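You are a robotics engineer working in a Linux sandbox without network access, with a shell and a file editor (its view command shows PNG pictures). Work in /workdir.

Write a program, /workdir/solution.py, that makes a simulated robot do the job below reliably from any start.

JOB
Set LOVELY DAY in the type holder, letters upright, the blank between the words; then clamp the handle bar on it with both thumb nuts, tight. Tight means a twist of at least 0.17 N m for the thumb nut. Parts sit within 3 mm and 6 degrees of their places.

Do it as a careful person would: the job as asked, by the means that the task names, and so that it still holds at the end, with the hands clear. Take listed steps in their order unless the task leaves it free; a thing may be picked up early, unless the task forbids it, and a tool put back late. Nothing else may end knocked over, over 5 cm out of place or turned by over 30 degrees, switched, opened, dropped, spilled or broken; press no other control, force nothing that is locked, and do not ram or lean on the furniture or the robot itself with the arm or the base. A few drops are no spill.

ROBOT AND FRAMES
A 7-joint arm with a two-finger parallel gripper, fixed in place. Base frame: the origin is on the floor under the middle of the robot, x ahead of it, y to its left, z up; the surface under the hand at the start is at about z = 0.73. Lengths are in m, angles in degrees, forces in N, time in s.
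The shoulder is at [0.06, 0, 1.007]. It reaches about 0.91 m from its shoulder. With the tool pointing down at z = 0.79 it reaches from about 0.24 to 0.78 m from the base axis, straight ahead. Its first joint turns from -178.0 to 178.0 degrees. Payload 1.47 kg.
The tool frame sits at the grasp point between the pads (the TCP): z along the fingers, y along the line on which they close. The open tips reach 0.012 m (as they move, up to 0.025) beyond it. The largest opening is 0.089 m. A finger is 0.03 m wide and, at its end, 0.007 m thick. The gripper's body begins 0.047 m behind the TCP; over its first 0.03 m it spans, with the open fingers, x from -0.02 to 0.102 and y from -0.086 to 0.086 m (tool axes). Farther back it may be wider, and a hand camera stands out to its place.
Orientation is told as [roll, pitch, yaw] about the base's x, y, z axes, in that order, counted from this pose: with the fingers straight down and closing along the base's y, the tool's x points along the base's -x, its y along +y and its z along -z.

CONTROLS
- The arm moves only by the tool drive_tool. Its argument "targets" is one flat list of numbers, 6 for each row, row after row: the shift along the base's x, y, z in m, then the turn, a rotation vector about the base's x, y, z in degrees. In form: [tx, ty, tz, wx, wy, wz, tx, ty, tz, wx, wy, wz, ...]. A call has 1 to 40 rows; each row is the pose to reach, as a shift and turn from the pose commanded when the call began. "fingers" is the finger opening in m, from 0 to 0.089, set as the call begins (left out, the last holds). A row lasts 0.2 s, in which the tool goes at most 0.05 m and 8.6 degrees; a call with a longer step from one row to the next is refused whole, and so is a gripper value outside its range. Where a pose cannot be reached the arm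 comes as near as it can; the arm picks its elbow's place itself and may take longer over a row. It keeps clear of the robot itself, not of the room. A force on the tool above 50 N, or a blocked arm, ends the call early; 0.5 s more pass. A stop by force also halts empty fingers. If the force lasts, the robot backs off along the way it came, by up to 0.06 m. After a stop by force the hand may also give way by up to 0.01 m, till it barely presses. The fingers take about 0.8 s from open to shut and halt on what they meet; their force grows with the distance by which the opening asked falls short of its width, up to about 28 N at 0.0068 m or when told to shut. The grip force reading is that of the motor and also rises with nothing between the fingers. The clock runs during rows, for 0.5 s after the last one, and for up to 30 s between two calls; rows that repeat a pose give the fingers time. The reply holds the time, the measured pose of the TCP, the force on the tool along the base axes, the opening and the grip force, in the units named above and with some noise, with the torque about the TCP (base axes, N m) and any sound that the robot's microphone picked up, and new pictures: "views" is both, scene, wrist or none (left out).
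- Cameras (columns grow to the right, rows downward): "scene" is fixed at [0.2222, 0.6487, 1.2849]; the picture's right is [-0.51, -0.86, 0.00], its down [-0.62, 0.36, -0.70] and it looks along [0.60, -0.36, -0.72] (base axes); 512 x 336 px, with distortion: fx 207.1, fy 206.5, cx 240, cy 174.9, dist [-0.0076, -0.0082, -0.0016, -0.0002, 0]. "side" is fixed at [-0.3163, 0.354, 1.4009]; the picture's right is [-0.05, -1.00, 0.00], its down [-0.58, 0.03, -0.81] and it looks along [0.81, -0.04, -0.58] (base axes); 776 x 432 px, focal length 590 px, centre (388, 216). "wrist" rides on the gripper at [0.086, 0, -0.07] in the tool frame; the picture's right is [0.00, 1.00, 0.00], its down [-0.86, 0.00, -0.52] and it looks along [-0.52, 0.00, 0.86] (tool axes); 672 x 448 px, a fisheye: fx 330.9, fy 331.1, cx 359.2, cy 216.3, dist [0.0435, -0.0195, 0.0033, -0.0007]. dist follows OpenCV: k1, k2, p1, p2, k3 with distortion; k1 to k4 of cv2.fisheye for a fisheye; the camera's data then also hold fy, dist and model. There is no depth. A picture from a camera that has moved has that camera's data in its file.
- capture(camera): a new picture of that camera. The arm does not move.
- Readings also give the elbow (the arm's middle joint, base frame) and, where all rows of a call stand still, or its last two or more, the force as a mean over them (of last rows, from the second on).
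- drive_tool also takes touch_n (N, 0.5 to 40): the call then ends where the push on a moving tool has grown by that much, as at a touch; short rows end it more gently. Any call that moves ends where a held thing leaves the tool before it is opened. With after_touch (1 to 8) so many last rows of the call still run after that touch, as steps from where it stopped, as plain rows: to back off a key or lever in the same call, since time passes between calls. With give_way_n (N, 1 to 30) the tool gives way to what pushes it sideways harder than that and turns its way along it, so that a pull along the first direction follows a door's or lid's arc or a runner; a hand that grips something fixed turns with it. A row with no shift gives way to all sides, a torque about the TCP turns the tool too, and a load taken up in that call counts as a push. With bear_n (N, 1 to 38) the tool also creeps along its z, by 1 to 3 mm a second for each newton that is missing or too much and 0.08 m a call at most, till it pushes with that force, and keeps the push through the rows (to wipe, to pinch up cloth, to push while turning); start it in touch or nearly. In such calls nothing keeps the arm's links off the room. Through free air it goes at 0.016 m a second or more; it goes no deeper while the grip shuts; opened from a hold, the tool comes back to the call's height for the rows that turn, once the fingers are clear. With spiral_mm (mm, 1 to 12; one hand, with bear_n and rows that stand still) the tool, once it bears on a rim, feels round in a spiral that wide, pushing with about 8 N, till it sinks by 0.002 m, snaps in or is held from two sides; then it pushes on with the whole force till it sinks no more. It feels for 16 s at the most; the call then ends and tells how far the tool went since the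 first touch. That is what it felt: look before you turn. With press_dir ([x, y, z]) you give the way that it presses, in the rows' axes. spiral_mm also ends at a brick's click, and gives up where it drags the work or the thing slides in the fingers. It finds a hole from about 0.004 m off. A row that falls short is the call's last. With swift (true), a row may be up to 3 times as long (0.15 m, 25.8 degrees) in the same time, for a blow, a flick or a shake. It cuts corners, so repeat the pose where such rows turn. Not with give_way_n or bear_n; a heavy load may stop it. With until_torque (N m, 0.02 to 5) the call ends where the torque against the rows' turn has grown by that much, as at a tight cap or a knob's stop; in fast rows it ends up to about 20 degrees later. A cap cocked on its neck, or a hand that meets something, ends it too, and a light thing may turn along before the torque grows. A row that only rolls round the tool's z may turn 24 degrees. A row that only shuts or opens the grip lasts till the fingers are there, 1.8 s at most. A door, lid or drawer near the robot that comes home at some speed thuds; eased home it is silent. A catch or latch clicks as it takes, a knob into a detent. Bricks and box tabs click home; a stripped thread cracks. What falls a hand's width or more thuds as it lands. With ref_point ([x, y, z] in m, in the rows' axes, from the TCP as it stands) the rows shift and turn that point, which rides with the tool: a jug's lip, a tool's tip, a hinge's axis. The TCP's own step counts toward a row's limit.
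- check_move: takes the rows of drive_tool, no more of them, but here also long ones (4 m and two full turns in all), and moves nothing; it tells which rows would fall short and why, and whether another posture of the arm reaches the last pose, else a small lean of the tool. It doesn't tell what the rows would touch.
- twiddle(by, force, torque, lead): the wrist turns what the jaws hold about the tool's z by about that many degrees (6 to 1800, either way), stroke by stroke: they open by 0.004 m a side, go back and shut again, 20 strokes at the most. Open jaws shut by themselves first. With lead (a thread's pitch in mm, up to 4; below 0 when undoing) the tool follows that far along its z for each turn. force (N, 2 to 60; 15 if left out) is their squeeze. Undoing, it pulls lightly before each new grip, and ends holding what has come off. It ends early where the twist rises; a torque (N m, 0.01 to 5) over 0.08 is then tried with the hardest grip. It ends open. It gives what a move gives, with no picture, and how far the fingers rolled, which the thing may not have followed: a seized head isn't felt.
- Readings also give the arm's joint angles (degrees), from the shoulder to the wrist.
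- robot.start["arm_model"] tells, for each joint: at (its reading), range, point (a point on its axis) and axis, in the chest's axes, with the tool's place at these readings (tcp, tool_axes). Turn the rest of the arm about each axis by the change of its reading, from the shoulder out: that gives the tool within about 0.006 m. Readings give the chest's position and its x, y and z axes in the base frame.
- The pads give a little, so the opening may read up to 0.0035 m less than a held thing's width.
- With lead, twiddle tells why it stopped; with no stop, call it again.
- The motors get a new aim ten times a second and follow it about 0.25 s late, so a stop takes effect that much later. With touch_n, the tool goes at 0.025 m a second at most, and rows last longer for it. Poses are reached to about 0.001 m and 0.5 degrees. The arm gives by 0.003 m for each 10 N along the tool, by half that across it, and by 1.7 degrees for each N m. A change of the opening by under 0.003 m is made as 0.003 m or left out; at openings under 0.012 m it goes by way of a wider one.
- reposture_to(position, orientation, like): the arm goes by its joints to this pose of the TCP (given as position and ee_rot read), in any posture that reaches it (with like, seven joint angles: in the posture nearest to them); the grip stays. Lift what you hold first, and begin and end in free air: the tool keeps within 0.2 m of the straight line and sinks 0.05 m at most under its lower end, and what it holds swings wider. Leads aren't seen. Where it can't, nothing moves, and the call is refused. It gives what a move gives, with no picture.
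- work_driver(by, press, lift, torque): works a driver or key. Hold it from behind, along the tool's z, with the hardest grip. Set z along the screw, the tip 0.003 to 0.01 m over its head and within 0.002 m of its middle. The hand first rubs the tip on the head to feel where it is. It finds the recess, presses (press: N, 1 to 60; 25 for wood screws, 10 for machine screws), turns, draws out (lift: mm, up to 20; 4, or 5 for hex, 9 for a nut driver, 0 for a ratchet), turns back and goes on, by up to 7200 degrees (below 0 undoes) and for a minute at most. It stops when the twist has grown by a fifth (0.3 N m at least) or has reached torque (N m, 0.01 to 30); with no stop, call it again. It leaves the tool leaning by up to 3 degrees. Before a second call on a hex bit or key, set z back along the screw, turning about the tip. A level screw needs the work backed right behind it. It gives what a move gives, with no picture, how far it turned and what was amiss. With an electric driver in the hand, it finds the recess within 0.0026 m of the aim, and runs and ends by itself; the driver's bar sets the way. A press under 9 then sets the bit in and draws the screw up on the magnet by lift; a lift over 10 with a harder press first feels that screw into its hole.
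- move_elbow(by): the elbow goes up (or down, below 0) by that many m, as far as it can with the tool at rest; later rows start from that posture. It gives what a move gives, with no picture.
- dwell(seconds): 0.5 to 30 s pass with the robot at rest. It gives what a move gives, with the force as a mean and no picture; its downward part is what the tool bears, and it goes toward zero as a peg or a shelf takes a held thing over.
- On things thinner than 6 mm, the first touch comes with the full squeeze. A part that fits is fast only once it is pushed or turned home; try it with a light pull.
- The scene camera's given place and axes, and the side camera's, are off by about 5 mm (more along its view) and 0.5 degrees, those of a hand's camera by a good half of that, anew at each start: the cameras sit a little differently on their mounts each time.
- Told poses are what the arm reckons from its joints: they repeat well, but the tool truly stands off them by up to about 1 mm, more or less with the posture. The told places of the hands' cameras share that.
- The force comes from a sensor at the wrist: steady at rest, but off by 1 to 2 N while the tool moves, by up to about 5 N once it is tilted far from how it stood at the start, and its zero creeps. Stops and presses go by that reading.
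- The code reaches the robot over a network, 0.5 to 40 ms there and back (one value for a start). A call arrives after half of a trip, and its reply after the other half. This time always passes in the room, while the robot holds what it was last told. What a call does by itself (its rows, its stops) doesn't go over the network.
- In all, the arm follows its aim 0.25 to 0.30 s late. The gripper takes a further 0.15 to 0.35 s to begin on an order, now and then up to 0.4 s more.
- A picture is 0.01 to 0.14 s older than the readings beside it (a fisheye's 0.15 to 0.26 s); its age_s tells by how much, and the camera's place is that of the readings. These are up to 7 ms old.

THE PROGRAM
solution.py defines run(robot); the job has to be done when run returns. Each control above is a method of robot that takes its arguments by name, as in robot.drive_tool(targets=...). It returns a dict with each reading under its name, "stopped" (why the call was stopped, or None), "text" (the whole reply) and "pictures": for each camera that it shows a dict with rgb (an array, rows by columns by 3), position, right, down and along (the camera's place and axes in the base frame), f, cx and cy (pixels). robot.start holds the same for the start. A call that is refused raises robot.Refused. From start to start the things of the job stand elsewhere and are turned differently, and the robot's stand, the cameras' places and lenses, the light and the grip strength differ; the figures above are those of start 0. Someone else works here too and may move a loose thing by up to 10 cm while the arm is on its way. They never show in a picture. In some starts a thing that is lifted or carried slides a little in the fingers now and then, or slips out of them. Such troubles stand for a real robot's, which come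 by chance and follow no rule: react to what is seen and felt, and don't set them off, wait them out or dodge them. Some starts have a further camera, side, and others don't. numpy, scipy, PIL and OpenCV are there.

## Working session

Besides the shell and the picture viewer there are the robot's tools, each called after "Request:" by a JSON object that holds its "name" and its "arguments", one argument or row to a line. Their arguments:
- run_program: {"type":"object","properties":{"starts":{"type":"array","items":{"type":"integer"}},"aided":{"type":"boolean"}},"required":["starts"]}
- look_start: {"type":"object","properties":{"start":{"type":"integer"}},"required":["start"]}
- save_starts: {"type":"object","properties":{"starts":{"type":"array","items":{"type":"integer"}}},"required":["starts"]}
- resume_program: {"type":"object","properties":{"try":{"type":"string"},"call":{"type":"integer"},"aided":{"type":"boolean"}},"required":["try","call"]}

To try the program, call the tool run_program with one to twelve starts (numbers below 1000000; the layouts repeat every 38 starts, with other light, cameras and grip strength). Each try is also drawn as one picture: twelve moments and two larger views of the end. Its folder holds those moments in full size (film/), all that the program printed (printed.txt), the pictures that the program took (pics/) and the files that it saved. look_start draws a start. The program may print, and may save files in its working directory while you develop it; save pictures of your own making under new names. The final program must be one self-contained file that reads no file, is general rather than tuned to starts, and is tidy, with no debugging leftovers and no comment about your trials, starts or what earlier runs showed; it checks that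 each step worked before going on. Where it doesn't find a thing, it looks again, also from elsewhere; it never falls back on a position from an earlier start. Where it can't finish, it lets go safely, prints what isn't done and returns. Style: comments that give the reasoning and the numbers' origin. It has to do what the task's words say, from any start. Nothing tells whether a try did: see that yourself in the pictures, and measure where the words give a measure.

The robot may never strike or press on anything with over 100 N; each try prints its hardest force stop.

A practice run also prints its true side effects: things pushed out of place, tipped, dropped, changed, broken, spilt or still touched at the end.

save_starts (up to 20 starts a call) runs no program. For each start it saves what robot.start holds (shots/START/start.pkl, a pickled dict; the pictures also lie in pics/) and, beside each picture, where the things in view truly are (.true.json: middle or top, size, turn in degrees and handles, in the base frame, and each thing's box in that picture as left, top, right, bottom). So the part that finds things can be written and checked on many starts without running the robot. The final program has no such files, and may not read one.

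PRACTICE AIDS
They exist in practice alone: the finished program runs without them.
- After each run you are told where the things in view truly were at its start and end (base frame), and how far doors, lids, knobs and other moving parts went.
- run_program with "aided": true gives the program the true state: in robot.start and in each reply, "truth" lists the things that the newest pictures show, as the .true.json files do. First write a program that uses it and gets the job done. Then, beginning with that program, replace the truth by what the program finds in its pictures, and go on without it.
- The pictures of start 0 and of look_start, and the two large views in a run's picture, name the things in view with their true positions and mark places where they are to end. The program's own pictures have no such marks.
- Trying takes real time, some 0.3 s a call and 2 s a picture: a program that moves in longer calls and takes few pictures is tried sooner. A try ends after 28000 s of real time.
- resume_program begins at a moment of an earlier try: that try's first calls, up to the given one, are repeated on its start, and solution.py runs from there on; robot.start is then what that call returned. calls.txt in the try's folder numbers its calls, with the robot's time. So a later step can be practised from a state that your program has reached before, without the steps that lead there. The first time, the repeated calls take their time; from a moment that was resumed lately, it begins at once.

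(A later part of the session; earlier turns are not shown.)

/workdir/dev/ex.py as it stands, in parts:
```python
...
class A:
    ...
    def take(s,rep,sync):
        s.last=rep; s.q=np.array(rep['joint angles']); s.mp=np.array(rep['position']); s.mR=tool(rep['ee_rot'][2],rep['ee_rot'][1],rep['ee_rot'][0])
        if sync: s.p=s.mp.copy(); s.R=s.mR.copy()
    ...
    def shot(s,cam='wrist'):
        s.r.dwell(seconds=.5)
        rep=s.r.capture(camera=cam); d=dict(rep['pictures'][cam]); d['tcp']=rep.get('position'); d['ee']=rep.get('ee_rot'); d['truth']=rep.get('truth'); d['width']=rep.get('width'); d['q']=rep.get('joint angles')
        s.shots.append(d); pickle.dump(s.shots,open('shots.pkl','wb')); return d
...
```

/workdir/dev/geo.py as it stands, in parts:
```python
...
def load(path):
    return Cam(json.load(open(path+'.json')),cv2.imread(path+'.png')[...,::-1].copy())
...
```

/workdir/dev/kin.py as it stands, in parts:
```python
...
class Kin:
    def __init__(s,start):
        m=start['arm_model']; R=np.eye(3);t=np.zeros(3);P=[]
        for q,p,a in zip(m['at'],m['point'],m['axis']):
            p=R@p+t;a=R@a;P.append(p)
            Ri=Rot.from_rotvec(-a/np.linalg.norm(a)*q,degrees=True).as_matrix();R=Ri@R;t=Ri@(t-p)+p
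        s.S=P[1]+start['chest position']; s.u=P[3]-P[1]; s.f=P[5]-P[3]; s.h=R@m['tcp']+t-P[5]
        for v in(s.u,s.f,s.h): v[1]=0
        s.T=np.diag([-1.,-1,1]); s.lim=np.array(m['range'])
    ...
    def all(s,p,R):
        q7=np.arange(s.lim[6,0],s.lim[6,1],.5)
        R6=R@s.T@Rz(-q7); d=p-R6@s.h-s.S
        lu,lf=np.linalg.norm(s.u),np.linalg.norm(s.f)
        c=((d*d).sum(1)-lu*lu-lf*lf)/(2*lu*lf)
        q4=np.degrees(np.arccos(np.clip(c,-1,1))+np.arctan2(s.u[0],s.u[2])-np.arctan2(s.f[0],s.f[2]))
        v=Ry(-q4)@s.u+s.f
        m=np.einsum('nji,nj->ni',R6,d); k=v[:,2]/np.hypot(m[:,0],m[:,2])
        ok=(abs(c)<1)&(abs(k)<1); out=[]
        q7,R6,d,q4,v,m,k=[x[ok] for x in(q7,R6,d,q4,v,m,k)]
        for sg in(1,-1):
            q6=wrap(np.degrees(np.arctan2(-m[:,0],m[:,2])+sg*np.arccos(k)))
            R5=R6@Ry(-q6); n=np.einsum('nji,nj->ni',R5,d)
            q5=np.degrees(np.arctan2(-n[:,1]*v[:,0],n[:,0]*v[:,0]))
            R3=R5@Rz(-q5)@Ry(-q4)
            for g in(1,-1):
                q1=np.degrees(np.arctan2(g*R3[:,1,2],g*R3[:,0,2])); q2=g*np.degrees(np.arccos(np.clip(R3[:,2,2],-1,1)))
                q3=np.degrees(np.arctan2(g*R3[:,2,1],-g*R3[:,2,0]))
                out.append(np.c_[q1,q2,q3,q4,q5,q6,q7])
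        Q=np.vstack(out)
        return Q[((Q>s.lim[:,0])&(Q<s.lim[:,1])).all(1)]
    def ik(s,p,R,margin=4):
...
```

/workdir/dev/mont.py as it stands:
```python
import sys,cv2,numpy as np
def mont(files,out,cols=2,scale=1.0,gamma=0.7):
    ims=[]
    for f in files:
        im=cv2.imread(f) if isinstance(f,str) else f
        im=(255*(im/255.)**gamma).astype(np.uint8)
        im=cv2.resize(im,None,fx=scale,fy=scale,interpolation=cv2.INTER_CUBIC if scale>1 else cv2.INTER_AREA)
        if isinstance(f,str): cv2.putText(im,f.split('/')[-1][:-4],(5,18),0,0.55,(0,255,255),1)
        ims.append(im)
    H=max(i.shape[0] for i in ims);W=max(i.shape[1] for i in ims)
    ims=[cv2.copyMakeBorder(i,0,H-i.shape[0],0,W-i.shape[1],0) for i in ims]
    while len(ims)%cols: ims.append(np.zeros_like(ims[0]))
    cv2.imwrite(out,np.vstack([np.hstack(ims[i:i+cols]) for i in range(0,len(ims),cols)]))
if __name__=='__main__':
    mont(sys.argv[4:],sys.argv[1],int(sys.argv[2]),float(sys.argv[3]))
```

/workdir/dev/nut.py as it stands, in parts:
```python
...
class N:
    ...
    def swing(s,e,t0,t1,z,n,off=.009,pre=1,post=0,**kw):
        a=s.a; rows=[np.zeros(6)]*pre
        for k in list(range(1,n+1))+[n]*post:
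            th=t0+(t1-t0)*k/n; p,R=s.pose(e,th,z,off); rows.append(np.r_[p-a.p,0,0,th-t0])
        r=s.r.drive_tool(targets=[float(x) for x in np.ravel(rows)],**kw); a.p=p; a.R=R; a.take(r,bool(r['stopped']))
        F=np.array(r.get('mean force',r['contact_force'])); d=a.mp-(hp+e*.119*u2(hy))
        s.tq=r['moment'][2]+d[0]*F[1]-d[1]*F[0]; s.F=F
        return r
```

View /workdir/pics/a.png

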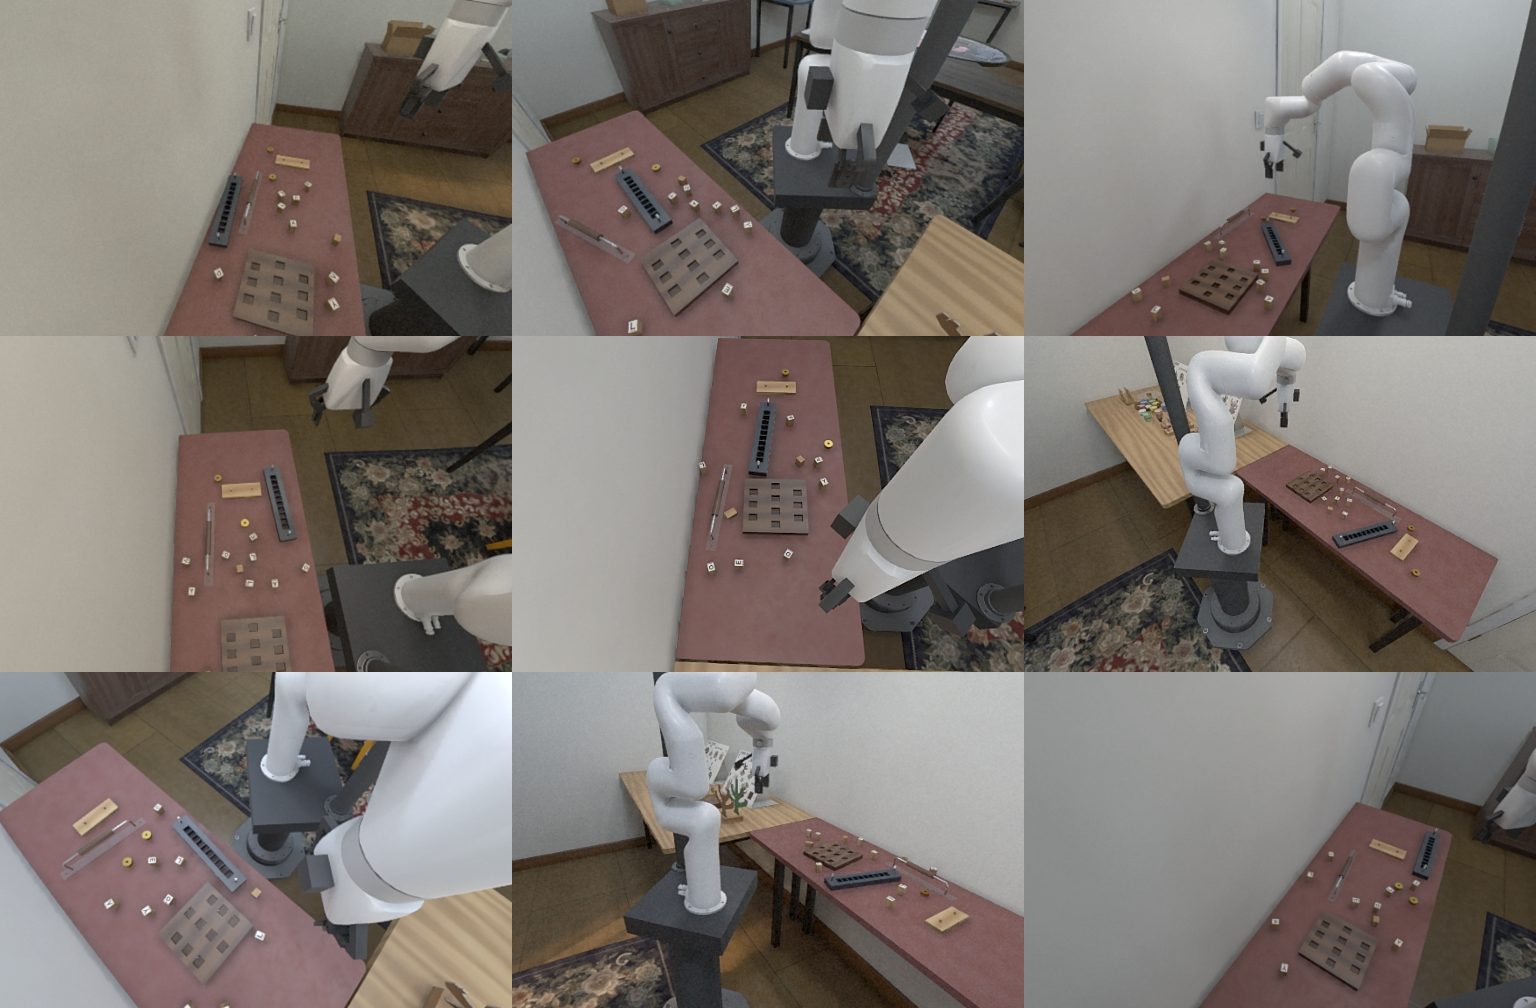

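```bash
mkdir -p /workdir/dev/parts; cd /workdir/dev; cat > parts/10_geometry.py <<'E'
"""Set LOVELY DAY in the type holder and clamp the handle bar on it with both thumb nuts.

The hand camera surveys the table and models of the parts are fitted to its pictures. Every grasp and
every path is checked against those models and the wall before it is driven. Every step is checked by
sight or by feel, and after a mishap the table is surveyed anew.

Lengths are in m unless marked mm, angles in degrees. A pose is a 4 x 4 matrix.
"""
import itertools

import cv2
import numpy as np
from scipy import ndimage
from scipy.optimize import least_squares
from scipy.spatial.transform import Rotation

MM = 1e-3
TABLE = 0.73                    # height of the table's top, as told
X, Y, Z = np.eye(3)


class Trouble(Exception):
    """A step went otherwise than planned, so what is known about the table may be out of date."""


# ---------------------------------------------------------------- geometry

def spin(axis, degrees):
    """Rotation matrices about axis 0, 1 or 2, for one angle or an array of them."""
    a = np.radians(degrees)
    i, j = (axis + 1) % 3, (axis + 2) % 3
    r = np.zeros(np.shape(a) + (3, 3))
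    r[..., axis, axis] = 1
    r[..., i, i] = r[..., j, j] = np.cos(a)
    r[..., j, i], r[..., i, j] = np.sin(a), -np.sin(a)
    return r


def pose(at=(0, 0, 0), axes=np.eye(3)):
    t = np.eye(4)
    t[:3, :3], t[:3, 3] = axes, at
    return t


def turned(axis, degrees):
    return pose(axes=spin(axis, degrees))


def raised(t, by):
    return pose(by * Z) @ t


def carry(t, points):
    return np.asarray(points) @ t[:3, :3].T + t[:3, 3]


def heading(vector):
    return np.degrees(np.arctan2(vector[1], vector[0]))


def wrap(degrees):
    return (degrees + 180) % 360 - 180


def unit(v):
    return v / (np.linalg.norm(v, axis=-1, keepdims=True) + 1e-12)


def apart(a, b):
    """Distance between the origins of two poses."""
    return np.linalg.norm(a[:3, 3] - b[:3, 3])


def turn_between(a, b):
    """Rotation vector, in base axes, that takes pose a to pose b."""
    return Rotation.from_matrix(b[:3, :3] @ a[:3, :3].T).as_rotvec(degrees=True)


def lattice(xs, ys, z=0.0):
    """Points of a level grid, rows by columns by 3."""
    x, y = np.meshgrid(xs, ys)
    return np.dstack([x, y, np.full(x.shape, z)])


inverse = np.linalg.inv


def boxes(*spans):
    """Boxes from (x0, x1, y0, y1, z0, z1) in mm, each as the map that stretches the cube of +-1 onto it."""
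    spans = np.reshape(spans, (-1, 3, 2)) * MM
    return np.array([pose(s.mean(1), np.diag(np.ptp(s, axis=1) / 2)) for s in spans]).reshape(-1, 4, 4)


def extent(solids, direction):
    """How far some boxes reach along a direction."""
    along = direction @ solids[:, :3]
    return (along[:, 3] + abs(along[:, :3]).sum(1)).max()


def clearance(a, b):
    """Least gap between two sets of boxes, by separating axes: never more than the true gap."""
    if not len(a) or not len(b):
        return np.inf
    a, b = np.broadcast_arrays(a[:, None, :3].swapaxes(2, 3), b[None, :, :3].swapaxes(2, 3))
    edges = np.concatenate([a[:, :, :3], b[:, :, :3]], 2)
    crossed = np.cross(a[:, :, [0, 0, 0, 1, 1, 1, 2, 2, 2]], b[:, :, [0, 1, 2] * 3])
    axes = unit(np.concatenate([edges, crossed], 2))
    between = abs(axes @ (a[:, :, 3] - b[:, :, 3])[..., None])[..., 0]
    return (between - abs(axes @ edges.swapaxes(2, 3)).sum(3)).max(2).min()


E
cat > parts/30_arm.py <<'E'
# ---------------------------------------------------------------- the arm

DOWN = pose(axes=np.diag([-1.0, 1, -1]))    # the tool's axes at roll = pitch = yaw = 0
TIPS = 25 * MM                              # the nearly shut tips reach this far beyond the TCP, as told
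WIDE = 0.089                                # largest opening, as told
SKY = TABLE + 70 * MM                       # free air: the tallest loose thing, the bar, stands 55 mm high


def hand_boxes(opening):
    """Fingers first, then the rest of the hand, in the tool frame. Measured in pictures and by touch."""
    w = opening / MM / 2
    fingers = [(-15.5, 15.5, *sorted((s * w, s * (w + thick))), back, front)
               for thick, back, front in ((7, 5, 25), (13, -25, 5)) for s in (1, -1)]
    links, knuckles = w + 33, 57 + 0.66 * w
    return boxes(*fingers, (-18, 18, -links, links, -47, -22), (-22, 22, -knuckles, knuckles, -85, -45),
                 (-38, 38, -50, 50, -150, -65), (-55, 0, -16, 16, -125, -74),     # body and its junction box
                 (68, 100, -15, 15, -95, -60), (30, 108, -15, 15, -120, -82),     # camera and its stalk
                 (-52, 52, -52, 52, -290, -150))                                  # wrist


class Kinematics:
    """The arm's joints turn about z, y, z, y, z, y, z, and the first three meet in the shoulder."""

    def __init__(self, start):
        model = start["arm_model"]
        back, points = np.eye(4), []        # undo the joints one by one to get the links at zero angles
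        for angle, point, axis in zip(model["at"], model["point"], model["axis"]):
            point, axis = carry(back, point), unit(back[:3, :3] @ axis)
            undo = Rotation.from_rotvec(-angle * axis, degrees=True).as_matrix()
            back = pose(point, undo) @ pose(-point) @ back
            points.append(point)
        self.shoulder = points[1] + start["chest position"]
        links = np.diff([points[1], points[3], points[5], carry(back, model["tcp"])], axis=0) * [1, 0, 1]
        self.upper, self.fore, self.hand = links
        self.limits = np.array(model["range"])

    def forward(self, q):
        """The tool's pose and the places of elbow and wrist at joint angles q."""
        r = spin(2, q[0]) @ spin(1, q[1]) @ spin(2, q[2])
        elbow = self.shoulder + r @ self.upper
        r = r @ spin(1, q[3])
        wrist = elbow + r @ self.fore
        r = r @ spin(2, q[4]) @ spin(1, q[5])
        return pose(wrist + r @ self.hand, r @ spin(2, q[6] + 180)), elbow, wrist

    def postures(self, tool):
        """All joint angles that give a pose: with the last joint chosen, the others follow in closed form."""
        q7 = np.arange(*self.limits[6], 0.5)
        r6 = tool[:3, :3] @ spin(2, -q7 - 180)
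        reach = tool[:3, 3] - r6 @ self.hand - self.shoulder
        upper, fore = np.linalg.norm(self.upper), np.linalg.norm(self.fore)
        bend = ((reach ** 2).sum(1) - upper ** 2 - fore ** 2) / (2 * upper * fore)
        q4 = np.degrees(np.arccos(np.clip(bend, -1, 1))) + heading(self.upper[::-2]) - heading(self.fore[::-2])
        in_fore = spin(1, -q4) @ self.upper + self.fore
        in_hand = np.einsum("nji,nj->ni", r6, reach)
        lean = in_fore[:, 2] / np.hypot(in_hand[:, 0], in_hand[:, 2])
        real = (abs(bend) < 1) & (abs(lean) < 1)
        q7, r6, reach, q4, in_fore, in_hand, lean = (v[real] for v in (q7, r6, reach, q4, in_fore, in_hand, lean))
        found = []
        for wrist_side, shoulder_side in itertools.product((1, -1), repeat=2):
            q6 = wrap(np.degrees(np.arctan2(-in_hand[:, 0], in_hand[:, 2]) + wrist_side * np.arccos(lean)))
            r5 = r6 @ spin(1, -q6)
            q5 = -heading(np.einsum("nji,nj->in", r5, reach) * in_fore[:, 0])
            r3 = r5 @ spin(2, -q5) @ spin(1, -q4)
            q1 = heading(shoulder_side * r3[:, :, 2].T)
            q2 = shoulder_side * np.degrees(np.arccos(np.clip(r3[:, 2, 2], -1, 1)))
            q3 = heading(shoulder_side * (r3[:, 2] * [-1, 1, 0]).T)
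            found.append(np.c_[q1, q2, q3, q4, q5, q6, q7])
        return np.vstack(found)

    def solve(self, tool):
        """The plainest posture for a pose (elbow up, joints off their stops) and its strain, or (None, inf)."""
        q = self.postures(tool)
        room = np.minimum(q - self.limits[:, 0], self.limits[:, 1] - q)
        swung = abs(wrap(q[:, 0] - heading(tool[:3, 3] - self.shoulder)))
        good = (room.min(1) > 5) & (abs(q[:, 2]) < 70) & (abs(q[:, 4]) < 110) & (swung < 70) & (q[:, 3] > 30)
        if not good.any():
            return None, np.inf
        q, room = q[good], room[good]
        strain = (q[:, 4] / 60) ** 2 + (q[:, 2] / 30) ** 2 + (np.maximum(0, 2 - room / 10) ** 2).sum(1)
        return q[strain.argmin()], strain.min()


class Arm:
    """Drives the robot, and keeps the hand and what it holds clear of the scene on the way."""

    def __init__(self, robot, scene):
        self.robot, self.scene = robot, scene
        self.kinematics = Kinematics(robot.start)
        self.note(robot.start)
        self.aim = self.at                  # the pose last commanded, from which rows count
        self.load = boxes()                 # what is held, in the tool frame

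    def note(self, reply):
        self.reply = reply
        self.at = pose(reply["position"], Rotation.from_euler("xyz", reply["ee_rot"], degrees=True).as_matrix()) @ DOWN
        self.force = np.array(reply.get("mean force", reply["contact_force"]))
        self.width = reply["width"]

    def drive(self, poses, **options):
        """One row to each pose. Tells whether the last one was reached."""
        rows = [np.r_[t[:3, 3] - self.aim[:3, 3], turn_between(self.aim, t)] for t in poses]
        self.note(self.robot.drive_tool(targets=np.ravel(rows).tolist(), **options))
        reached = not self.reply["stopped"] and apart(self.at, poses[-1]) < 4 * MM
        self.aim = poses[-1] if reached else self.at
        return reached

    def line(self, goal, step=0.04, **options):
        """Straight to a pose, within the limits of 0.05 m and 8.6 degrees a row and 40 rows a call."""
        shift, turn = goal[:3, 3] - self.aim[:3, 3], turn_between(self.aim, goal)
        rows = int(min(39, max(np.linalg.norm(shift) / step, np.linalg.norm(turn) / 8))) + 1
        return self.drive([pose(self.aim[:3, 3] + k * shift,
                                Rotation.from_rotvec(k * turn, degrees=True).as_matrix() @ self.aim[:3, :3])
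                           for k in np.arange(1, rows + 1) / rows], **options)

    def fingers(self, opening):
        self.drive([self.aim], fingers=opening)

    def picture(self, **options):
        """A wrist picture after a still row, since a picture is up to 0.26 s older than its readings."""
        self.drive([self.aim], views="wrist", **options)
        return Picture(self.reply["pictures"]["wrist"])

    def body(self, q, opening):
        """Boxes round the hand, the wrist and the forearm at joint angles q."""
        tool, elbow, wrist = self.kinematics.forward(q)
        knots = [pose(wrist + k * (elbow - wrist), 0.05 * np.eye(3)) for k in (0, 0.3)]
        return np.concatenate([tool @ hand_boxes(opening), knots])

    def porch(self, tool):
        """The pose drawn back until 40 mm from the wall: moves by the joints are too rough for less."""
        solids = tool @ np.concatenate([hand_boxes(self.width), self.load])
        lacking = 40 * MM - clearance(solids, self.scene.wall)
        return pose(-lacking * self.scene.table[:3, 1]) @ tool if lacking > 5 * MM else tool

    def way_is_clear(self, first, last):
        """reposture_to runs straight through joint space; it is followed here in steps of 4 degrees."""
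        solids = self.scene.solids()
        for q in np.linspace(first, last, int(abs(last - first).max() / 4) + 3)[1:-1]:
            moving = np.concatenate([self.body(q, self.width), self.kinematics.forward(q)[0] @ self.load])
            if (-extent(moving, -Z) < SKY - 6 * MM or clearance(moving, solids) < 6 * MM
                    or clearance(moving, self.scene.wall) < 22 * MM):
                return False
        return True

    def open_air(self, tool):
        """A waypoint for a pose: the fingers straight down, high up and well in from the wall."""
        out = unit((tool[:3, 3] - self.kinematics.shoulder) * [1, 1, 0])
        return pose(self.kinematics.shoulder * [1, 1, 0] + 0.4 * out + (TABLE + 0.2) * Z,
                    spin(2, heading(tool[:3, 1]) - 90)) @ DOWN

    def travel(self, goal):
        """From free air to a pose in free air, by the first of a few routes that is clear."""
        leave, arrive = self.porch(self.aim), self.porch(goal)
        if apart(leave, self.aim) > 0:
            self.line(leave)
        routes = ([], [raised(arrive, 0.03)], [raised(leave, 0.03), raised(arrive, 0.03)], [self.open_air(arrive)],
                  [self.open_air(leave)], [self.open_air(leave), self.open_air(arrive)],
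                  [raised(leave, 0.03), self.open_air(leave), self.open_air(arrive), raised(arrive, 0.03)])
        for route in routes:
            route = route + [arrive]
            joints = [np.array(self.reply["joint angles"])] + [self.kinematics.solve(t)[0] for t in route]
            if any(q is None for q in joints) or not all(map(self.way_is_clear, joints, joints[1:])):
                continue
            try:
                for tool, q in zip(route, joints[1:]):
                    self.jump(tool, q)
            except self.robot.Refused:
                continue
            if apart(arrive, goal) > 0 and not self.line(goal, touch_n=10):
                self.line(arrive)
                raise Trouble("the hand was held up near the wall")
            return
        raise Trouble("no clear way for the arm")

    def jump(self, tool, q):
        angles = Rotation.from_matrix((tool @ DOWN)[:3, :3]).as_euler("xyz", degrees=True)
        self.note(self.robot.reposture_to(position=tool[:3, 3].tolist(), orientation=angles.tolist(), like=q.tolist()))
        self.aim = tool
        if self.reply["stopped"] or apart(self.at, tool) > 10 * MM:
            self.aim = self.at
            raise Trouble("the arm was held up on its way")


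E
cat > parts/20_picture.py <<'E'
# ---------------------------------------------------------------- pictures

class Picture:
    """A picture with its camera. The lens follows OpenCV's models; the tiny tangential terms are left out."""

    def __init__(self, data):
        self.rgb = np.asarray(data["rgb"], np.float32)
        axes = Rotation.from_matrix(np.transpose([data["right"], data["down"], data["along"]])).as_matrix()
        self.told = self.eye = pose(data["position"], axes)
        self.focus = np.array([data["f"], data.get("fy", data["f"])])
        self.centre = np.array([data["cx"], data["cy"]])
        self.fisheye = data.get("model") == "fisheye"
        self.bend = list(data.get("dist", [0, 0]))[:4 if self.fisheye else 2]

    def project(self, points):
        """Pixel coordinates of points in the base frame; far outside for what the lens cannot see."""
        p = (points - self.eye[:3, 3]) @ self.eye[:3, :3]
        aside = np.hypot(p[..., 0], p[..., 1]) + 1e-12
        angle = np.arctan2(aside, p[..., 2])
        r = angle if self.fisheye else np.tan(np.minimum(angle, 1.1))
        r = np.where(angle < 1.1, r * np.polyval(self.bend[::-1] + [1], r * r), 9)
        return p[..., :2] * (r / aside)[..., None] * self.focus + self.centre

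    def sample(self, layer, points):
        """A layer of this picture at points in the base frame; zero outside the picture."""
        uv = self.project(points).astype(np.float32)
        rows = uv.reshape(-1, uv.shape[-2], 2)
        return cv2.remap(layer, rows, None, cv2.INTER_LINEAR).reshape(uv.shape[:-1] + layer.shape[2:])


E
cat > parts/40_table.py <<'E'
# ---------------------------------------------------------------- the table and the wall

def find_table(pictures):
    """The dull red top, as a pose (x along it, y toward the wall) and its half length and half width."""
    step = 5 * MM
    grid = lattice(np.arange(-1, 1.1, step), np.arange(-1, 1.1, step), TABLE)
    top = np.zeros(grid.shape[:2], np.uint8)
    for picture in pictures:
        r, g, b = np.log(cv2.GaussianBlur(picture.rgb, (0, 0), 1) + 1).transpose(2, 0, 1)
        red = picture.sample(np.float32((r - g > 0.25) & (b - g > -0.6 * (r - g)) & (b < r - 0.1)), grid) > 0.5
        patches, _ = ndimage.label(ndimage.binary_opening(red, iterations=3))
        top |= patches == 1 + np.bincount(patches.ravel(), minlength=2)[1:].argmax()
    patches, count = ndimage.label(top)
    points = grid[patches == 1 + np.bincount(patches.ravel(), minlength=2)[1:].argmax()]
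    if len(points) * step ** 2 < 0.15:
        raise Trouble("the table is not in sight")
    centre, size, angle = cv2.minAreaRect(np.float32(points[:, :2]))
    angle += 90 * (size[1] > size[0])
    angle += 180 * (np.dot(spin(2, angle)[:2, 1], centre) < 0)
    return pose((*centre, TABLE), spin(2, angle)), np.sort(size)[::-1] / 2


E
cat > build.sh <<'E'
#!/bin/sh
cd /workdir/dev; cat parts/*.py > sol.py
E
chmod +x build.sh; ./build.sh; cat > t11.py <<'E'
import pickle,json,sys; sys.path.insert(0,'/workdir/dev')
from sol import *
import kin
W=json.load(open('/workdir/dev/walls.json'))
for s in range(38):
    st=pickle.load(open(f'/workdir/shots/{s}/start.pkl','rb'))
    a,d=W[str(s)]; d=round((d+.02)/.05)*.05; o=''
    for cams in (('scene','wrist','side'),('scene','wrist')):
      try:
        T,h=find_table([Picture(st['pictures'][c]) for c in cams])
        o+=' | ang %5.1f back %6.1f  size %.3f %.3f s %.2f'%(heading(T[:3,1])-a,(T[:3,3]@T[:3,1]+h[1]-d)*1e3,*(2*h),T[:3,3]@T[:3,0])
      except Trouble as e: o+=' | '+str(e)
    print(s,o)
K=Kinematics(st); K0=kin.Kin(st)
t=pose([.4,.3,.8],spin(2,120)@spin(1,20))@DOWN
q,c=K.solve(t); print(q,c,K0.ik(t[:3,3],t[:3,:3]),abs(K.forward(q)[0]-t).max())
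E
python3 t11.py
```

```text
0  | ang  -0.3 back  -12.0  size 1.073 0.433 s 0.07 | ang  -0.5 back  -12.4  size 0.884 0.429 s 0.16
1  | ang  -0.2 back    1.6  size 1.093 0.451 s 0.20 | ang  -0.2 back    1.6  size 1.093 0.451 s 0.20
2  | ang  -0.0 back  -11.6  size 1.092 0.438 s 0.16 | ang  -0.0 back  -11.6  size 1.089 0.421 s 0.16
3  | ang  -0.0 back  -20.0  size 1.120 0.435 s 0.08 | ang  -0.0 back  -20.0  size 1.060 0.435 s 0.11
4  | ang   0.4 back  -14.7  size 1.087 0.429 s 0.16 | ang   0.0 back  -15.0  size 0.795 0.425 s 0.30
5  | ang  -0.0 back   -5.0  size 1.114 0.442 s 0.11 | ang  -0.0 back  -19.1  size 1.096 0.428 s 0.12
6  | ang  -0.0 back  -14.6  size 1.124 0.431 s 0.11 | ang  -0.3 back  -15.4  size 0.910 0.423 s 0.22
7  | ang  -0.0 back  -15.0  size 1.090 0.420 s 0.06 | ang  -0.0 back  -15.0  size 1.090 0.420 s 0.07
8  | ang  -0.8 back   -7.5  size 1.092 0.444 s 0.05 | ang  -0.8 back   -7.5  size 1.092 0.444 s 0.05
9  | ang  -0.0 back  -15.1  size 1.071 0.428 s 0.04 | ang  -0.0 back  -15.1  size 1.071 0.428 s 0.04
10  | ang  -0.6 back   -8.9  size 1.104 0.432 s 0.05 | ang  -1.0 back   -6.6  size 1.094 0.432 s 0.04
11  | ang   0.4 back   -1.4  size 1.091 0.452 s 0.11 | ang   0.4 back   -1.4  size 1.091 0.452 s 0.11
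12  | ang  -0.0 back   -8.0  size 0.930 0.431 s 0.15 | ang  -0.0 back   -8.0  size 0.930 0.431 s 0.15
13  | ang  -0.0 back  -19.1  size 1.100 0.431 s 0.11 | ang  -0.0 back  -26.2  size 1.100 0.424 s 0.11
14  | ang  -0.5 back  -19.0  size 1.097 0.437 s 0.20 | ang  -0.8 back  -19.2  size 1.096 0.421 s 0.20
15  | ang  -0.0 back  -15.1  size 0.986 0.424 s 0.17 | ang  -0.3 back  -15.5  size 0.960 0.423 s 0.18
16  | ang  -0.0 back  -22.2  size 1.075 0.421 s 0.00 | ang  -0.0 back  -22.2  size 1.064 0.417 s 0.01
17  | ang  -0.6 back  -15.7  size 1.109 0.431 s 0.15 | ang  -0.5 back  -17.5  size 0.967 0.431 s 0.23
18  | ang  -0.3 back  -17.9  size 1.097 0.415 s 0.16 | ang  -0.0 back  -18.1  size 1.085 0.414 s 0.16
19  | ang  -0.0 back  -15.1  size 1.096 0.435 s 0.14 | ang  -0.0 back  -18.6  size 1.092 0.428 s 0.15
20  | ang  -0.0 back  -15.0  size 1.085 0.425 s 0.06 | ang  -0.0 back  -15.0  size 1.075 0.420 s 0.06
21  | ang   0.3 back  -19.5  size 1.089 0.461 s 0.00 | ang   0.0 back  -22.2  size 1.082 0.460 s 0.00
22  | ang   0.5 back   -2.1  size 1.099 0.451 s 0.20 | ang   0.5 back   -2.1  size 1.093 0.451 s 0.20
23  | ang  -0.0 back  -11.6  size 1.078 0.460 s 0.20 | ang  -0.6 back  -25.9  size 1.068 0.444 s 0.20
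24  | ang  -0.0 back  -20.0  size 1.110 0.430 s 0.06 | ang  -0.0 back  -20.0  size 1.095 0.425 s 0.06
25  | ang  -0.8 back   -9.4  size 1.031 0.433 s 0.02 | ang  -0.0 back  -22.2  size 1.029 0.424 s 0.03
26  | ang  -0.0 back  -11.6  size 1.107 0.453 s 0.14 | ang  -0.0 back  -11.6  size 1.100 0.453 s 0.14
27  | ang   0.2 back  -17.0  size 1.007 0.426 s 0.11 | ang  -0.0 back  -18.6  size 0.962 0.424 s 0.11
28  | ang  -0.0 back  -15.0  size 1.095 0.430 s 0.01 | ang  -0.0 back  -15.0  size 1.095 0.430 s 0.01
29  | ang   0.5 back  -18.4  size 1.112 0.427 s 0.07 | ang   0.3 back  -17.1  size 1.111 0.421 s 0.07
30  | ang   0.0 back  -15.1  size 1.082 0.435 s 0.21 | ang  -0.2 back  -19.2  size 1.033 0.429 s 0.23
31  | ang   0.3 back    5.2  size 1.097 0.452 s 0.02 | ang   0.3 back    5.2  size 1.093 0.452 s 0.02
32  | ang   1.0 back   -5.5  size 0.989 0.456 s 0.10 | ang   1.0 back   -5.5  size 0.901 0.456 s 0.06
33  | ang  -0.0 back  -19.1  size 1.082 0.428 s 0.06 | ang  -0.0 back  -33.3  size 1.061 0.414 s 0.07
34  | ang  -0.4 back  -17.9  size 1.063 0.418 s 0.08 | ang  -0.4 back  -19.2  size 1.063 0.417 s 0.08
35  | ang  -0.0 back  -22.7  size 1.057 0.456 s 0.14 | ang   0.5 back  -26.6  size 1.045 0.452 s 0.15
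36  | ang  -0.2 back  -15.2  size 1.132 0.425 s 0.14 | ang  -0.0 back  -18.1  size 1.047 0.424 s 0.18
37  | ang  -0.0 back  -15.0  size 1.125 0.435 s 0.11 | ang  -0.0 back  -20.0  size 1.105 0.430 s 0.12
[ 51.195104    16.94701704  -2.57492953 125.47886693 -25.17759502
  47.08580776 127.5       ] 0.18345342753182173 [ 89.1816948   22.04948534 -41.45871919 126.42179874  -6.49788506
  43.57340532 114.        ] 2.220446049250313e-16
```

```bash
cd /workdir/dev; python3 - <<'E'
s=open('parts/40_table.py').read()
s=s.replace("patches, count = ndimage.label(top)","patches, _ = ndimage.label(top)").replace("< 0.15:","< 0.05:")
s+='''class Scene:
    """What is known to stand where."""

    def __init__(self):
        self.things = []

    def set_table(self, table, half, wall_gap):
        self.table, self.half = table, half
        x, y = half / MM
        y += wall_gap / MM
        # Higher up, the wall carries a light switch. What stands beyond the table's ends is not known.
        self.wall = table @ boxes((-2000, 2000, y, y + 200, -100, 1000), (-2000, 2000, y - 20, y, 330, 1000))
        self.furniture = table @ boxes((-2000, 2000, -2000, 2000, -200, 0), (x + 100, 2000, -500, y, 0, 250),
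                                       (-2000, -x - 100, -500, y, 0, 250))

    def solids(self, but=()):
        return np.concatenate([self.furniture] + [t.solids for t in self.things if t not in but])


'''
open('parts/40_table.py','w').write(s)
E
cat > parts/70_job.py <<'E'
class Job:
    def __init__(self, robot):
        self.scene = Scene()
        self.arm = Arm(robot, self.scene)
        self.first = [Picture(data) for data in robot.start["pictures"].values()]
        self.lens = carry(inverse(self.arm.at), robot.start["pictures"]["wrist"]["position"])

    def look(self, target, facing, slant, distance):
        """A picture of a point, taken toward a heading and slanting that much from the vertical, or None.

        The aim is 16 degrees off the tool's z, in the part of the picture that the fingers leave free.
        A view that is out of reach or too near the wall is tried again from nearer the robot.
        """
        arm = self.arm
        axes = pose(axes=spin(2, facing) @ spin(1, 16 - slant)) @ DOWN
        lens = target + distance * spin(2, facing) @ spin(1, -slant) @ Z
        inward = unit((arm.kinematics.shoulder - lens) * [1, 1, 0])
        for back, swing in itertools.product(np.arange(0, 0.25, 0.03), (0, 25, -25)):
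            tool = pose(lens + back * inward, spin(2, swing)) @ axes @ pose(-self.lens)
            q, strain = arm.kinematics.solve(tool)
            if strain < 4:
                body = arm.body(q, arm.width)
                if (clearance(body, self.scene.wall) > 36 * MM and clearance(body, self.scene.solids()) > 15 * MM
                        and -extent(body, -Z) > SKY):
                    arm.travel(tool)
                    return arm.picture()
        return None

    def find_table(self):
        """The fixed cameras may miss an end of the table, so the hand looks at both from high up."""
        scene = self.scene
        scene.set_table(*find_table(self.first), wall_gap=-10 * MM)
        ahead = heading(scene.table[:3, 1])
        more = [self.look(spin(2, ahead + side) @ [0.5, 0, TABLE], ahead + 180, 5, 0.38) for side in (25, -25)]
        scene.set_table(*find_table(self.first + [p for p in more if p]), wall_gap=-10 * MM)

    def sweep(self):
        """Three passes along the table from three directions, so that no part stays hidden behind another."""
        table, (length, width) = self.scene.table, self.scene.half
        foot = carry(inverse(table), self.arm.kinematics.shoulder)[0]
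        left, right = max(-length + 0.1, foot - 0.45), min(length - 0.1, foot + 0.5)
        pictures = []
        for depth, facing, slant, stops in ((0.3, -90, 10, np.linspace(right - 0.05, left + 0.05, 4)),
                                            (-0.4, 0, 20, np.linspace(left, right, 5)),
                                            (0.15, 180, 20, np.linspace(right, left, 5))):
            for along in stops:
                pictures.append(self.look(carry(table, (along, depth * width, 0)), heading(table[:3, 0]) + facing,
                                          slant, 0.27))
        return [p for p in pictures if p]


E
./build.sh; cat > ../solution.py <<'E'
import sys,pickle; sys.path.insert(0,'/workdir/dev')
from sol import *
def run(robot):
    j=Job(robot); out=[]
    pic=j.arm.picture
    def rec(**k):
        p=pic(**k); r=j.arm.reply; out.append(dict(r['pictures']['wrist'],truth=r.get('truth'),tool=j.arm.at,width=r['width'],q=r['joint angles'])); return p
    j.arm.picture=rec
    try:
        j.find_table(); n=len(out); j.sweep()
    finally:
        pickle.dump(dict(start=robot.start,shots=out,table=(j.scene.table,j.scene.half)),open('survey.pkl','wb'))
    print(n,len(out))
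E
```

```text
(no output)
```

Request:
{"name": "run_program", "arguments": {
  "starts": [38,39,40,41],
  "aided": true
}}

```text
start 38: the program ran to its end; ended at 51 s after 33 calls; force stops 0; side effects: none; picture: runs/017_start38/film.png
truly, at the start (base frame, m): type holder middle [0.574, 0.483, 0.756], turned 140.0 degrees; letter block middle [0.413, 0.355, 0.747], turned -124.0 degrees; letter block middle [0.212, 0.412, 0.747], turned 81.0 degrees; letter block middle [0.505, 0.211, 0.747], turned -73.0 degrees; blank block middle [0.318, 0.277, 0.745], turned 30.0 degrees; letter block middle [0.519, 0.314, 0.747], turned 82.0 degrees; letter block middle [0.398, 0.6, 0.747], turned 88.0 degrees; letter block middle [0.481, 0.284, 0.747], turned -37.0 degrees; letter block middle [0.48, 0.345, 0.747], turned 113.0 degrees; letter block middle [0.251, 0.368, 0.747], turned -81.0 degrees; letter block middle [0.241, 0.594, 0.747], turned 40.0 degrees; handle bar middle [0.564, 0.398, 0.757], turned -45.0 degrees; thumb nut middle [0.74, 0.194, 0.738], turned -135.0 degrees; thumb nut middle [0.607, 0.282, 0.738], turned 85.0 degrees; nut block middle [0.638, 0.161, 0.741], turned -45.0 degrees
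truly, at the end (base frame, m): type holder middle [0.574, 0.483, 0.756], turned 140.0 degrees; letter block middle [0.413, 0.355, 0.747], turned -124.0 degrees; letter block middle [0.212, 0.412, 0.747], turned 81.0 degrees; letter block middle [0.505, 0.211, 0.747], turned -73.0 degrees; blank block middle [0.318, 0.277, 0.745], turned 30.0 degrees; letter block middle [0.519, 0.314, 0.747], turned 82.0 degrees; letter block middle [0.398, 0.6, 0.747], turned 88.0 degrees; letter block middle [0.481, 0.284, 0.747], turned -37.0 degrees; letter block middle [0.48, 0.345, 0.747], turned 113.0 degrees; letter block middle [0.251, 0.368, 0.747], turned -81.0 degrees; letter block middle [0.241, 0.594, 0.747], turned 40.0 degrees; handle bar middle [0.564, 0.398, 0.757], turned -45.0 degrees; thumb nut middle [0.74, 0.194, 0.738], turned -135.0 degrees; thumb nut middle [0.607, 0.282, 0.738], turned 85.0 degrees; type rest middle [0.302, 0.497, 0.739], turned -45.0 degrees; tall trunk card middle [-0.195, 0.749, 0.843], turned -45.0 degrees
2 16

start 39: the program ran to its end; ended at 48 s after 32 calls; force stops 0; side effects: none; picture: runs/017_start39/film.png
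truly, at the start (base frame, m): type holder middle [0.562, 0.221, 0.756], turned -45.0 degrees; letter block middle [0.613, 0.321, 0.747], turned -59.0 degrees; letter block middle [0.347, 0.208, 0.747], turned 132.0 degrees; letter block middle [0.685, 0.094, 0.747], turned 80.0 degrees; blank block middle [0.266, 0.415, 0.745], turned 35.0 degrees; letter block middle [0.519, 0.183, 0.747], turned 141.0 degrees; letter block middle [0.366, 0.258, 0.747], turned 161.0 degrees; letter block middle [0.56, 0.111, 0.747], turned -180.0 degrees; letter block middle [0.554, 0.348, 0.747], turned 139.0 degrees; letter block middle [0.513, 0.491, 0.747], turned -179.0 degrees; letter block middle [0.538, 0.06, 0.747], turned -81.0 degrees; handle bar middle [0.74, 0.215, 0.757], turned 141.0 degrees; thumb nut middle [0.853, 0.058, 0.738], turned -133.0 degrees; thumb nut middle [0.602, -0.009, 0.738], turned 162.0 degrees; type rest middle [0.408, 0.391, 0.739], turned -45.0 degrees
truly, at the end (base frame, m): type holder middle [0.562, 0.221, 0.756], turned -45.0 degrees; letter block middle [0.613, 0.321, 0.747], turned -59.0 degrees; letter block middle [0.347, 0.208, 0.747], turned 132.0 degrees; letter block middle [0.685, 0.094, 0.747], turned 80.0 degrees; blank block middle [0.266, 0.415, 0.745], turned 35.0 degrees; letter block middle [0.519, 0.183, 0.747], turned 141.0 degrees; letter block middle [0.366, 0.258, 0.747], turned 161.0 degrees; letter block middle [0.56, 0.111, 0.747], turned -180.0 degrees; letter block middle [0.554, 0.348, 0.747], turned 139.0 degrees; letter block middle [0.513, 0.491, 0.747], turned -179.0 degrees; letter block middle [0.538, 0.06, 0.747], turned -81.0 degrees; handle bar middle [0.74, 0.215, 0.757], turned 141.0 degrees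; thumb nut middle [0.853, 0.058, 0.738], turned -133.0 degrees; thumb nut middle [0.602, -0.009, 0.738], turned 162.0 degrees; type rest middle [0.408, 0.391, 0.739], turned -45.0 degrees; tall trunk card middle [-0.089, 0.643, 0.843], turned -45.0 degrees
2 16

start 40: the program ran to its end; ended at 51 s after 32 calls; force stops 0; side effects: none; picture: runs/017_start40/film.png
truly, at the start (base frame, m): type holder middle [0.553, 0.246, 0.756], turned -45.0 degrees; letter block middle [0.39, 0.275, 0.747], turned 58.0 degrees; letter block middle [0.326, 0.277, 0.747], turned -40.0 degrees; letter block middle [0.273, 0.492, 0.747], turned -27.0 degrees; blank block middle [0.447, 0.181, 0.745], turned 69.0 degrees; letter block middle [0.276, 0.286, 0.747], turned -55.0 degrees; letter block middle [0.576, 0.304, 0.747], turned 153.0 degrees; letter block middle [0.422, 0.22, 0.747], turned 25.0 degrees; letter block middle [0.456, 0.251, 0.747], turned -34.0 degrees; letter block middle [0.239, 0.335, 0.747], turned 103.0 degrees; letter block middle [0.446, 0.568, 0.747], turned -161.0 degrees; handle bar middle [0.634, 0.376, 0.757], turned -22.0 degrees; thumb nut middle [0.547, 0.126, 0.738], turned 136.0 degrees; thumb nut middle [0.824, 0.106, 0.738], turned -174.0 degrees; type rest middle [0.373, 0.426, 0.739], turned -45.0 degrees; nut block middle [0.709, 0.09, 0.741], turned -45.0 degrees
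truly, at the end (base frame, m): type holder middle [0.553, 0.246, 0.756], turned -45.0 degrees; letter block middle [0.39, 0.275, 0.747], turned 58.0 degrees; letter block middle [0.326, 0.277, 0.747], turned -40.0 degrees; letter block middle [0.273, 0.492, 0.747], turned -27.0 degrees; blank block middle [0.447, 0.181, 0.745], turned 69.0 degrees; letter block middle [0.276, 0.286, 0.747], turned -55.0 degrees; letter block middle [0.576, 0.304, 0.747], turned 153.0 degrees; letter block middle [0.422, 0.22, 0.747], turned 25.0 degrees; letter block middle [0.456, 0.251, 0.747], turned -34.0 degrees; letter block middle [0.239, 0.335, 0.747], turned 103.0 degrees; letter block middle [0.446, 0.568, 0.747], turned -161.0 degrees; handle bar middle [0.634, 0.376, 0.757], turned -22.0 degrees; thumb nut middle [0.547, 0.126, 0.738], turned 136.0 degrees; thumb nut middle [0.824, 0.106, 0.738], turned -174.0 degrees; type rest middle [0.373, 0.426, 0.739], turned -45.0 degrees; tall trunk card middle [-0.124, 0.678, 0.843], turned -45.0 degrees
truly, parts that move: light switch rocker turns from -7 (shut) to 7 (open) degrees: 7 at the start, 7 to 7 on the way, 7 at the end
2 16

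start 41: the program ran to its end; ended at 52 s after 32 calls; force stops 0; side effects: none; picture: runs/017_start41/film.png
truly, at the start (base frame, m): type holder middle [0.418, -0.138, 0.756], turned 129.0 degrees; letter block middle [0.298, 0.15, 0.747], turned 90.0 degrees; letter block middle [0.537, 0.019, 0.747], turned 3.0 degrees; letter block middle [0.347, 0.104, 0.747], turned -103.0 degrees; blank block middle [0.605, 0.212, 0.745], turned -35.0 degrees; letter block middle [0.569, -0.018, 0.747], turned -103.0 degrees; letter block middle [0.612, 0.009, 0.747], turned -15.0 degrees; letter block middle [0.359, 0.054, 0.747], turned 116.0 degrees; letter block middle [0.402, 0.027, 0.747], turned -65.0 degrees; letter block middle [0.633, 0.289, 0.747], turned -16.0 degrees; letter block middle [0.534, 0.311, 0.747], turned -172.0 degrees; handle bar middle [0.624, -0.194, 0.757], turned -94.0 degrees; thumb nut middle [0.54, -0.29, 0.738], turned -38.0 degrees; thumb nut middle [0.456, -0.43, 0.738], turned 159.0 degrees; nut block middle [0.465, -0.337, 0.741], turned -90.0 degrees; light switch rocker middle [0.686, -0.55, 1.143], turned to 7.0 degrees (shut -7.0, open 7.0)
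truly, at the end (base frame, m): type holder middle [0.418, -0.138, 0.756], turned 129.0 degrees; letter block middle [0.298, 0.15, 0.747], turned 90.0 degrees; letter block middle [0.537, 0.019, 0.747], turned 3.0 degrees; letter block middle [0.347, 0.104, 0.747], turned -103.0 degrees; blank block middle [0.605, 0.212, 0.745], turned -35.0 degrees; letter block middle [0.569, -0.018, 0.747], turned -103.0 degrees; letter block middle [0.612, 0.009, 0.747], turned -15.0 degrees; letter block middle [0.359, 0.054, 0.747], turned 116.0 degrees; letter block middle [0.402, 0.027, 0.747], turned -65.0 degrees; letter block middle [0.633, 0.289, 0.747], turned -16.0 degrees; letter block middle [0.534, 0.311, 0.747], turned -172.0 degrees; handle bar middle [0.624, -0.194, 0.757], turned -94.0 degrees; thumb nut middle [0.54, -0.29, 0.738], turned -38.0 degrees; thumb nut middle [0.456, -0.43, 0.738], turned 159.0 degrees; type rest middle [0.465, 0.138, 0.739], turned -90.0 degrees; tall trunk card middle [0.292, 0.668, 0.843], turned -90.0 degrees
truly, parts that move: light switch rocker turns from -7 (shut) to 7 (open) degrees: 7 at the start, 7 to 7 on the way, 7 at the end
2 16
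```

```bash
cd /workdir; ls runs | tail -4; python3 dev/mont.py pics/a.png 4 .55 $(ls runs/017_start38/pics/*wrist.png | tail -16)
```

```text
017_start38
017_start39
017_start40
017_start41
```

View /workdir/pics/a.png

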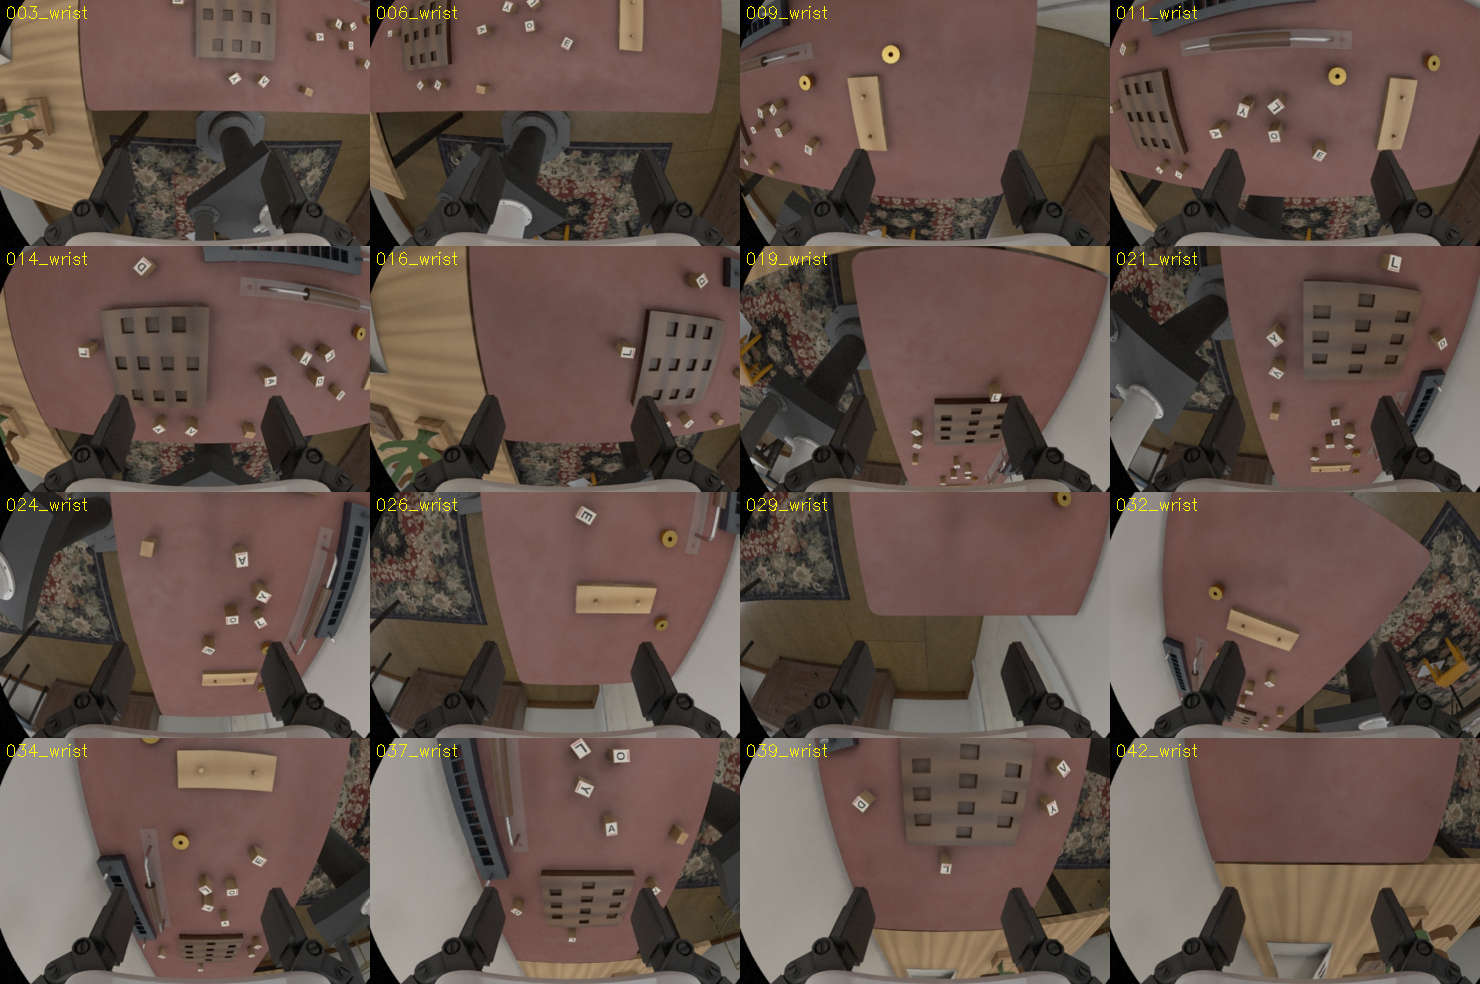

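```bash
cd /workdir/dev; python3 - <<'E'
s=open('parts/70_job.py').read()
s=s.replace("""((0.3, -90, 10, np.linspace(right - 0.05, left + 0.05, 4)),
                                            (-0.4, 0, 20, np.linspace(left, right, 5)),
                                            (0.15, 180, 20, np.linspace(right, left, 5))):""","""((0.6, -90, 0, np.linspace(right - 0.05, left + 0.05, 4)),
                                            (-0.45, 0, 20, np.linspace(left + 0.02, right - 0.07, 5)),
                                            (0.15, 180, 20, np.linspace(right - 0.02, left + 0.07, 5))):""")
open('parts/70_job.py','w').write(s)
E
./build.sh
```

```text
(no output)
```

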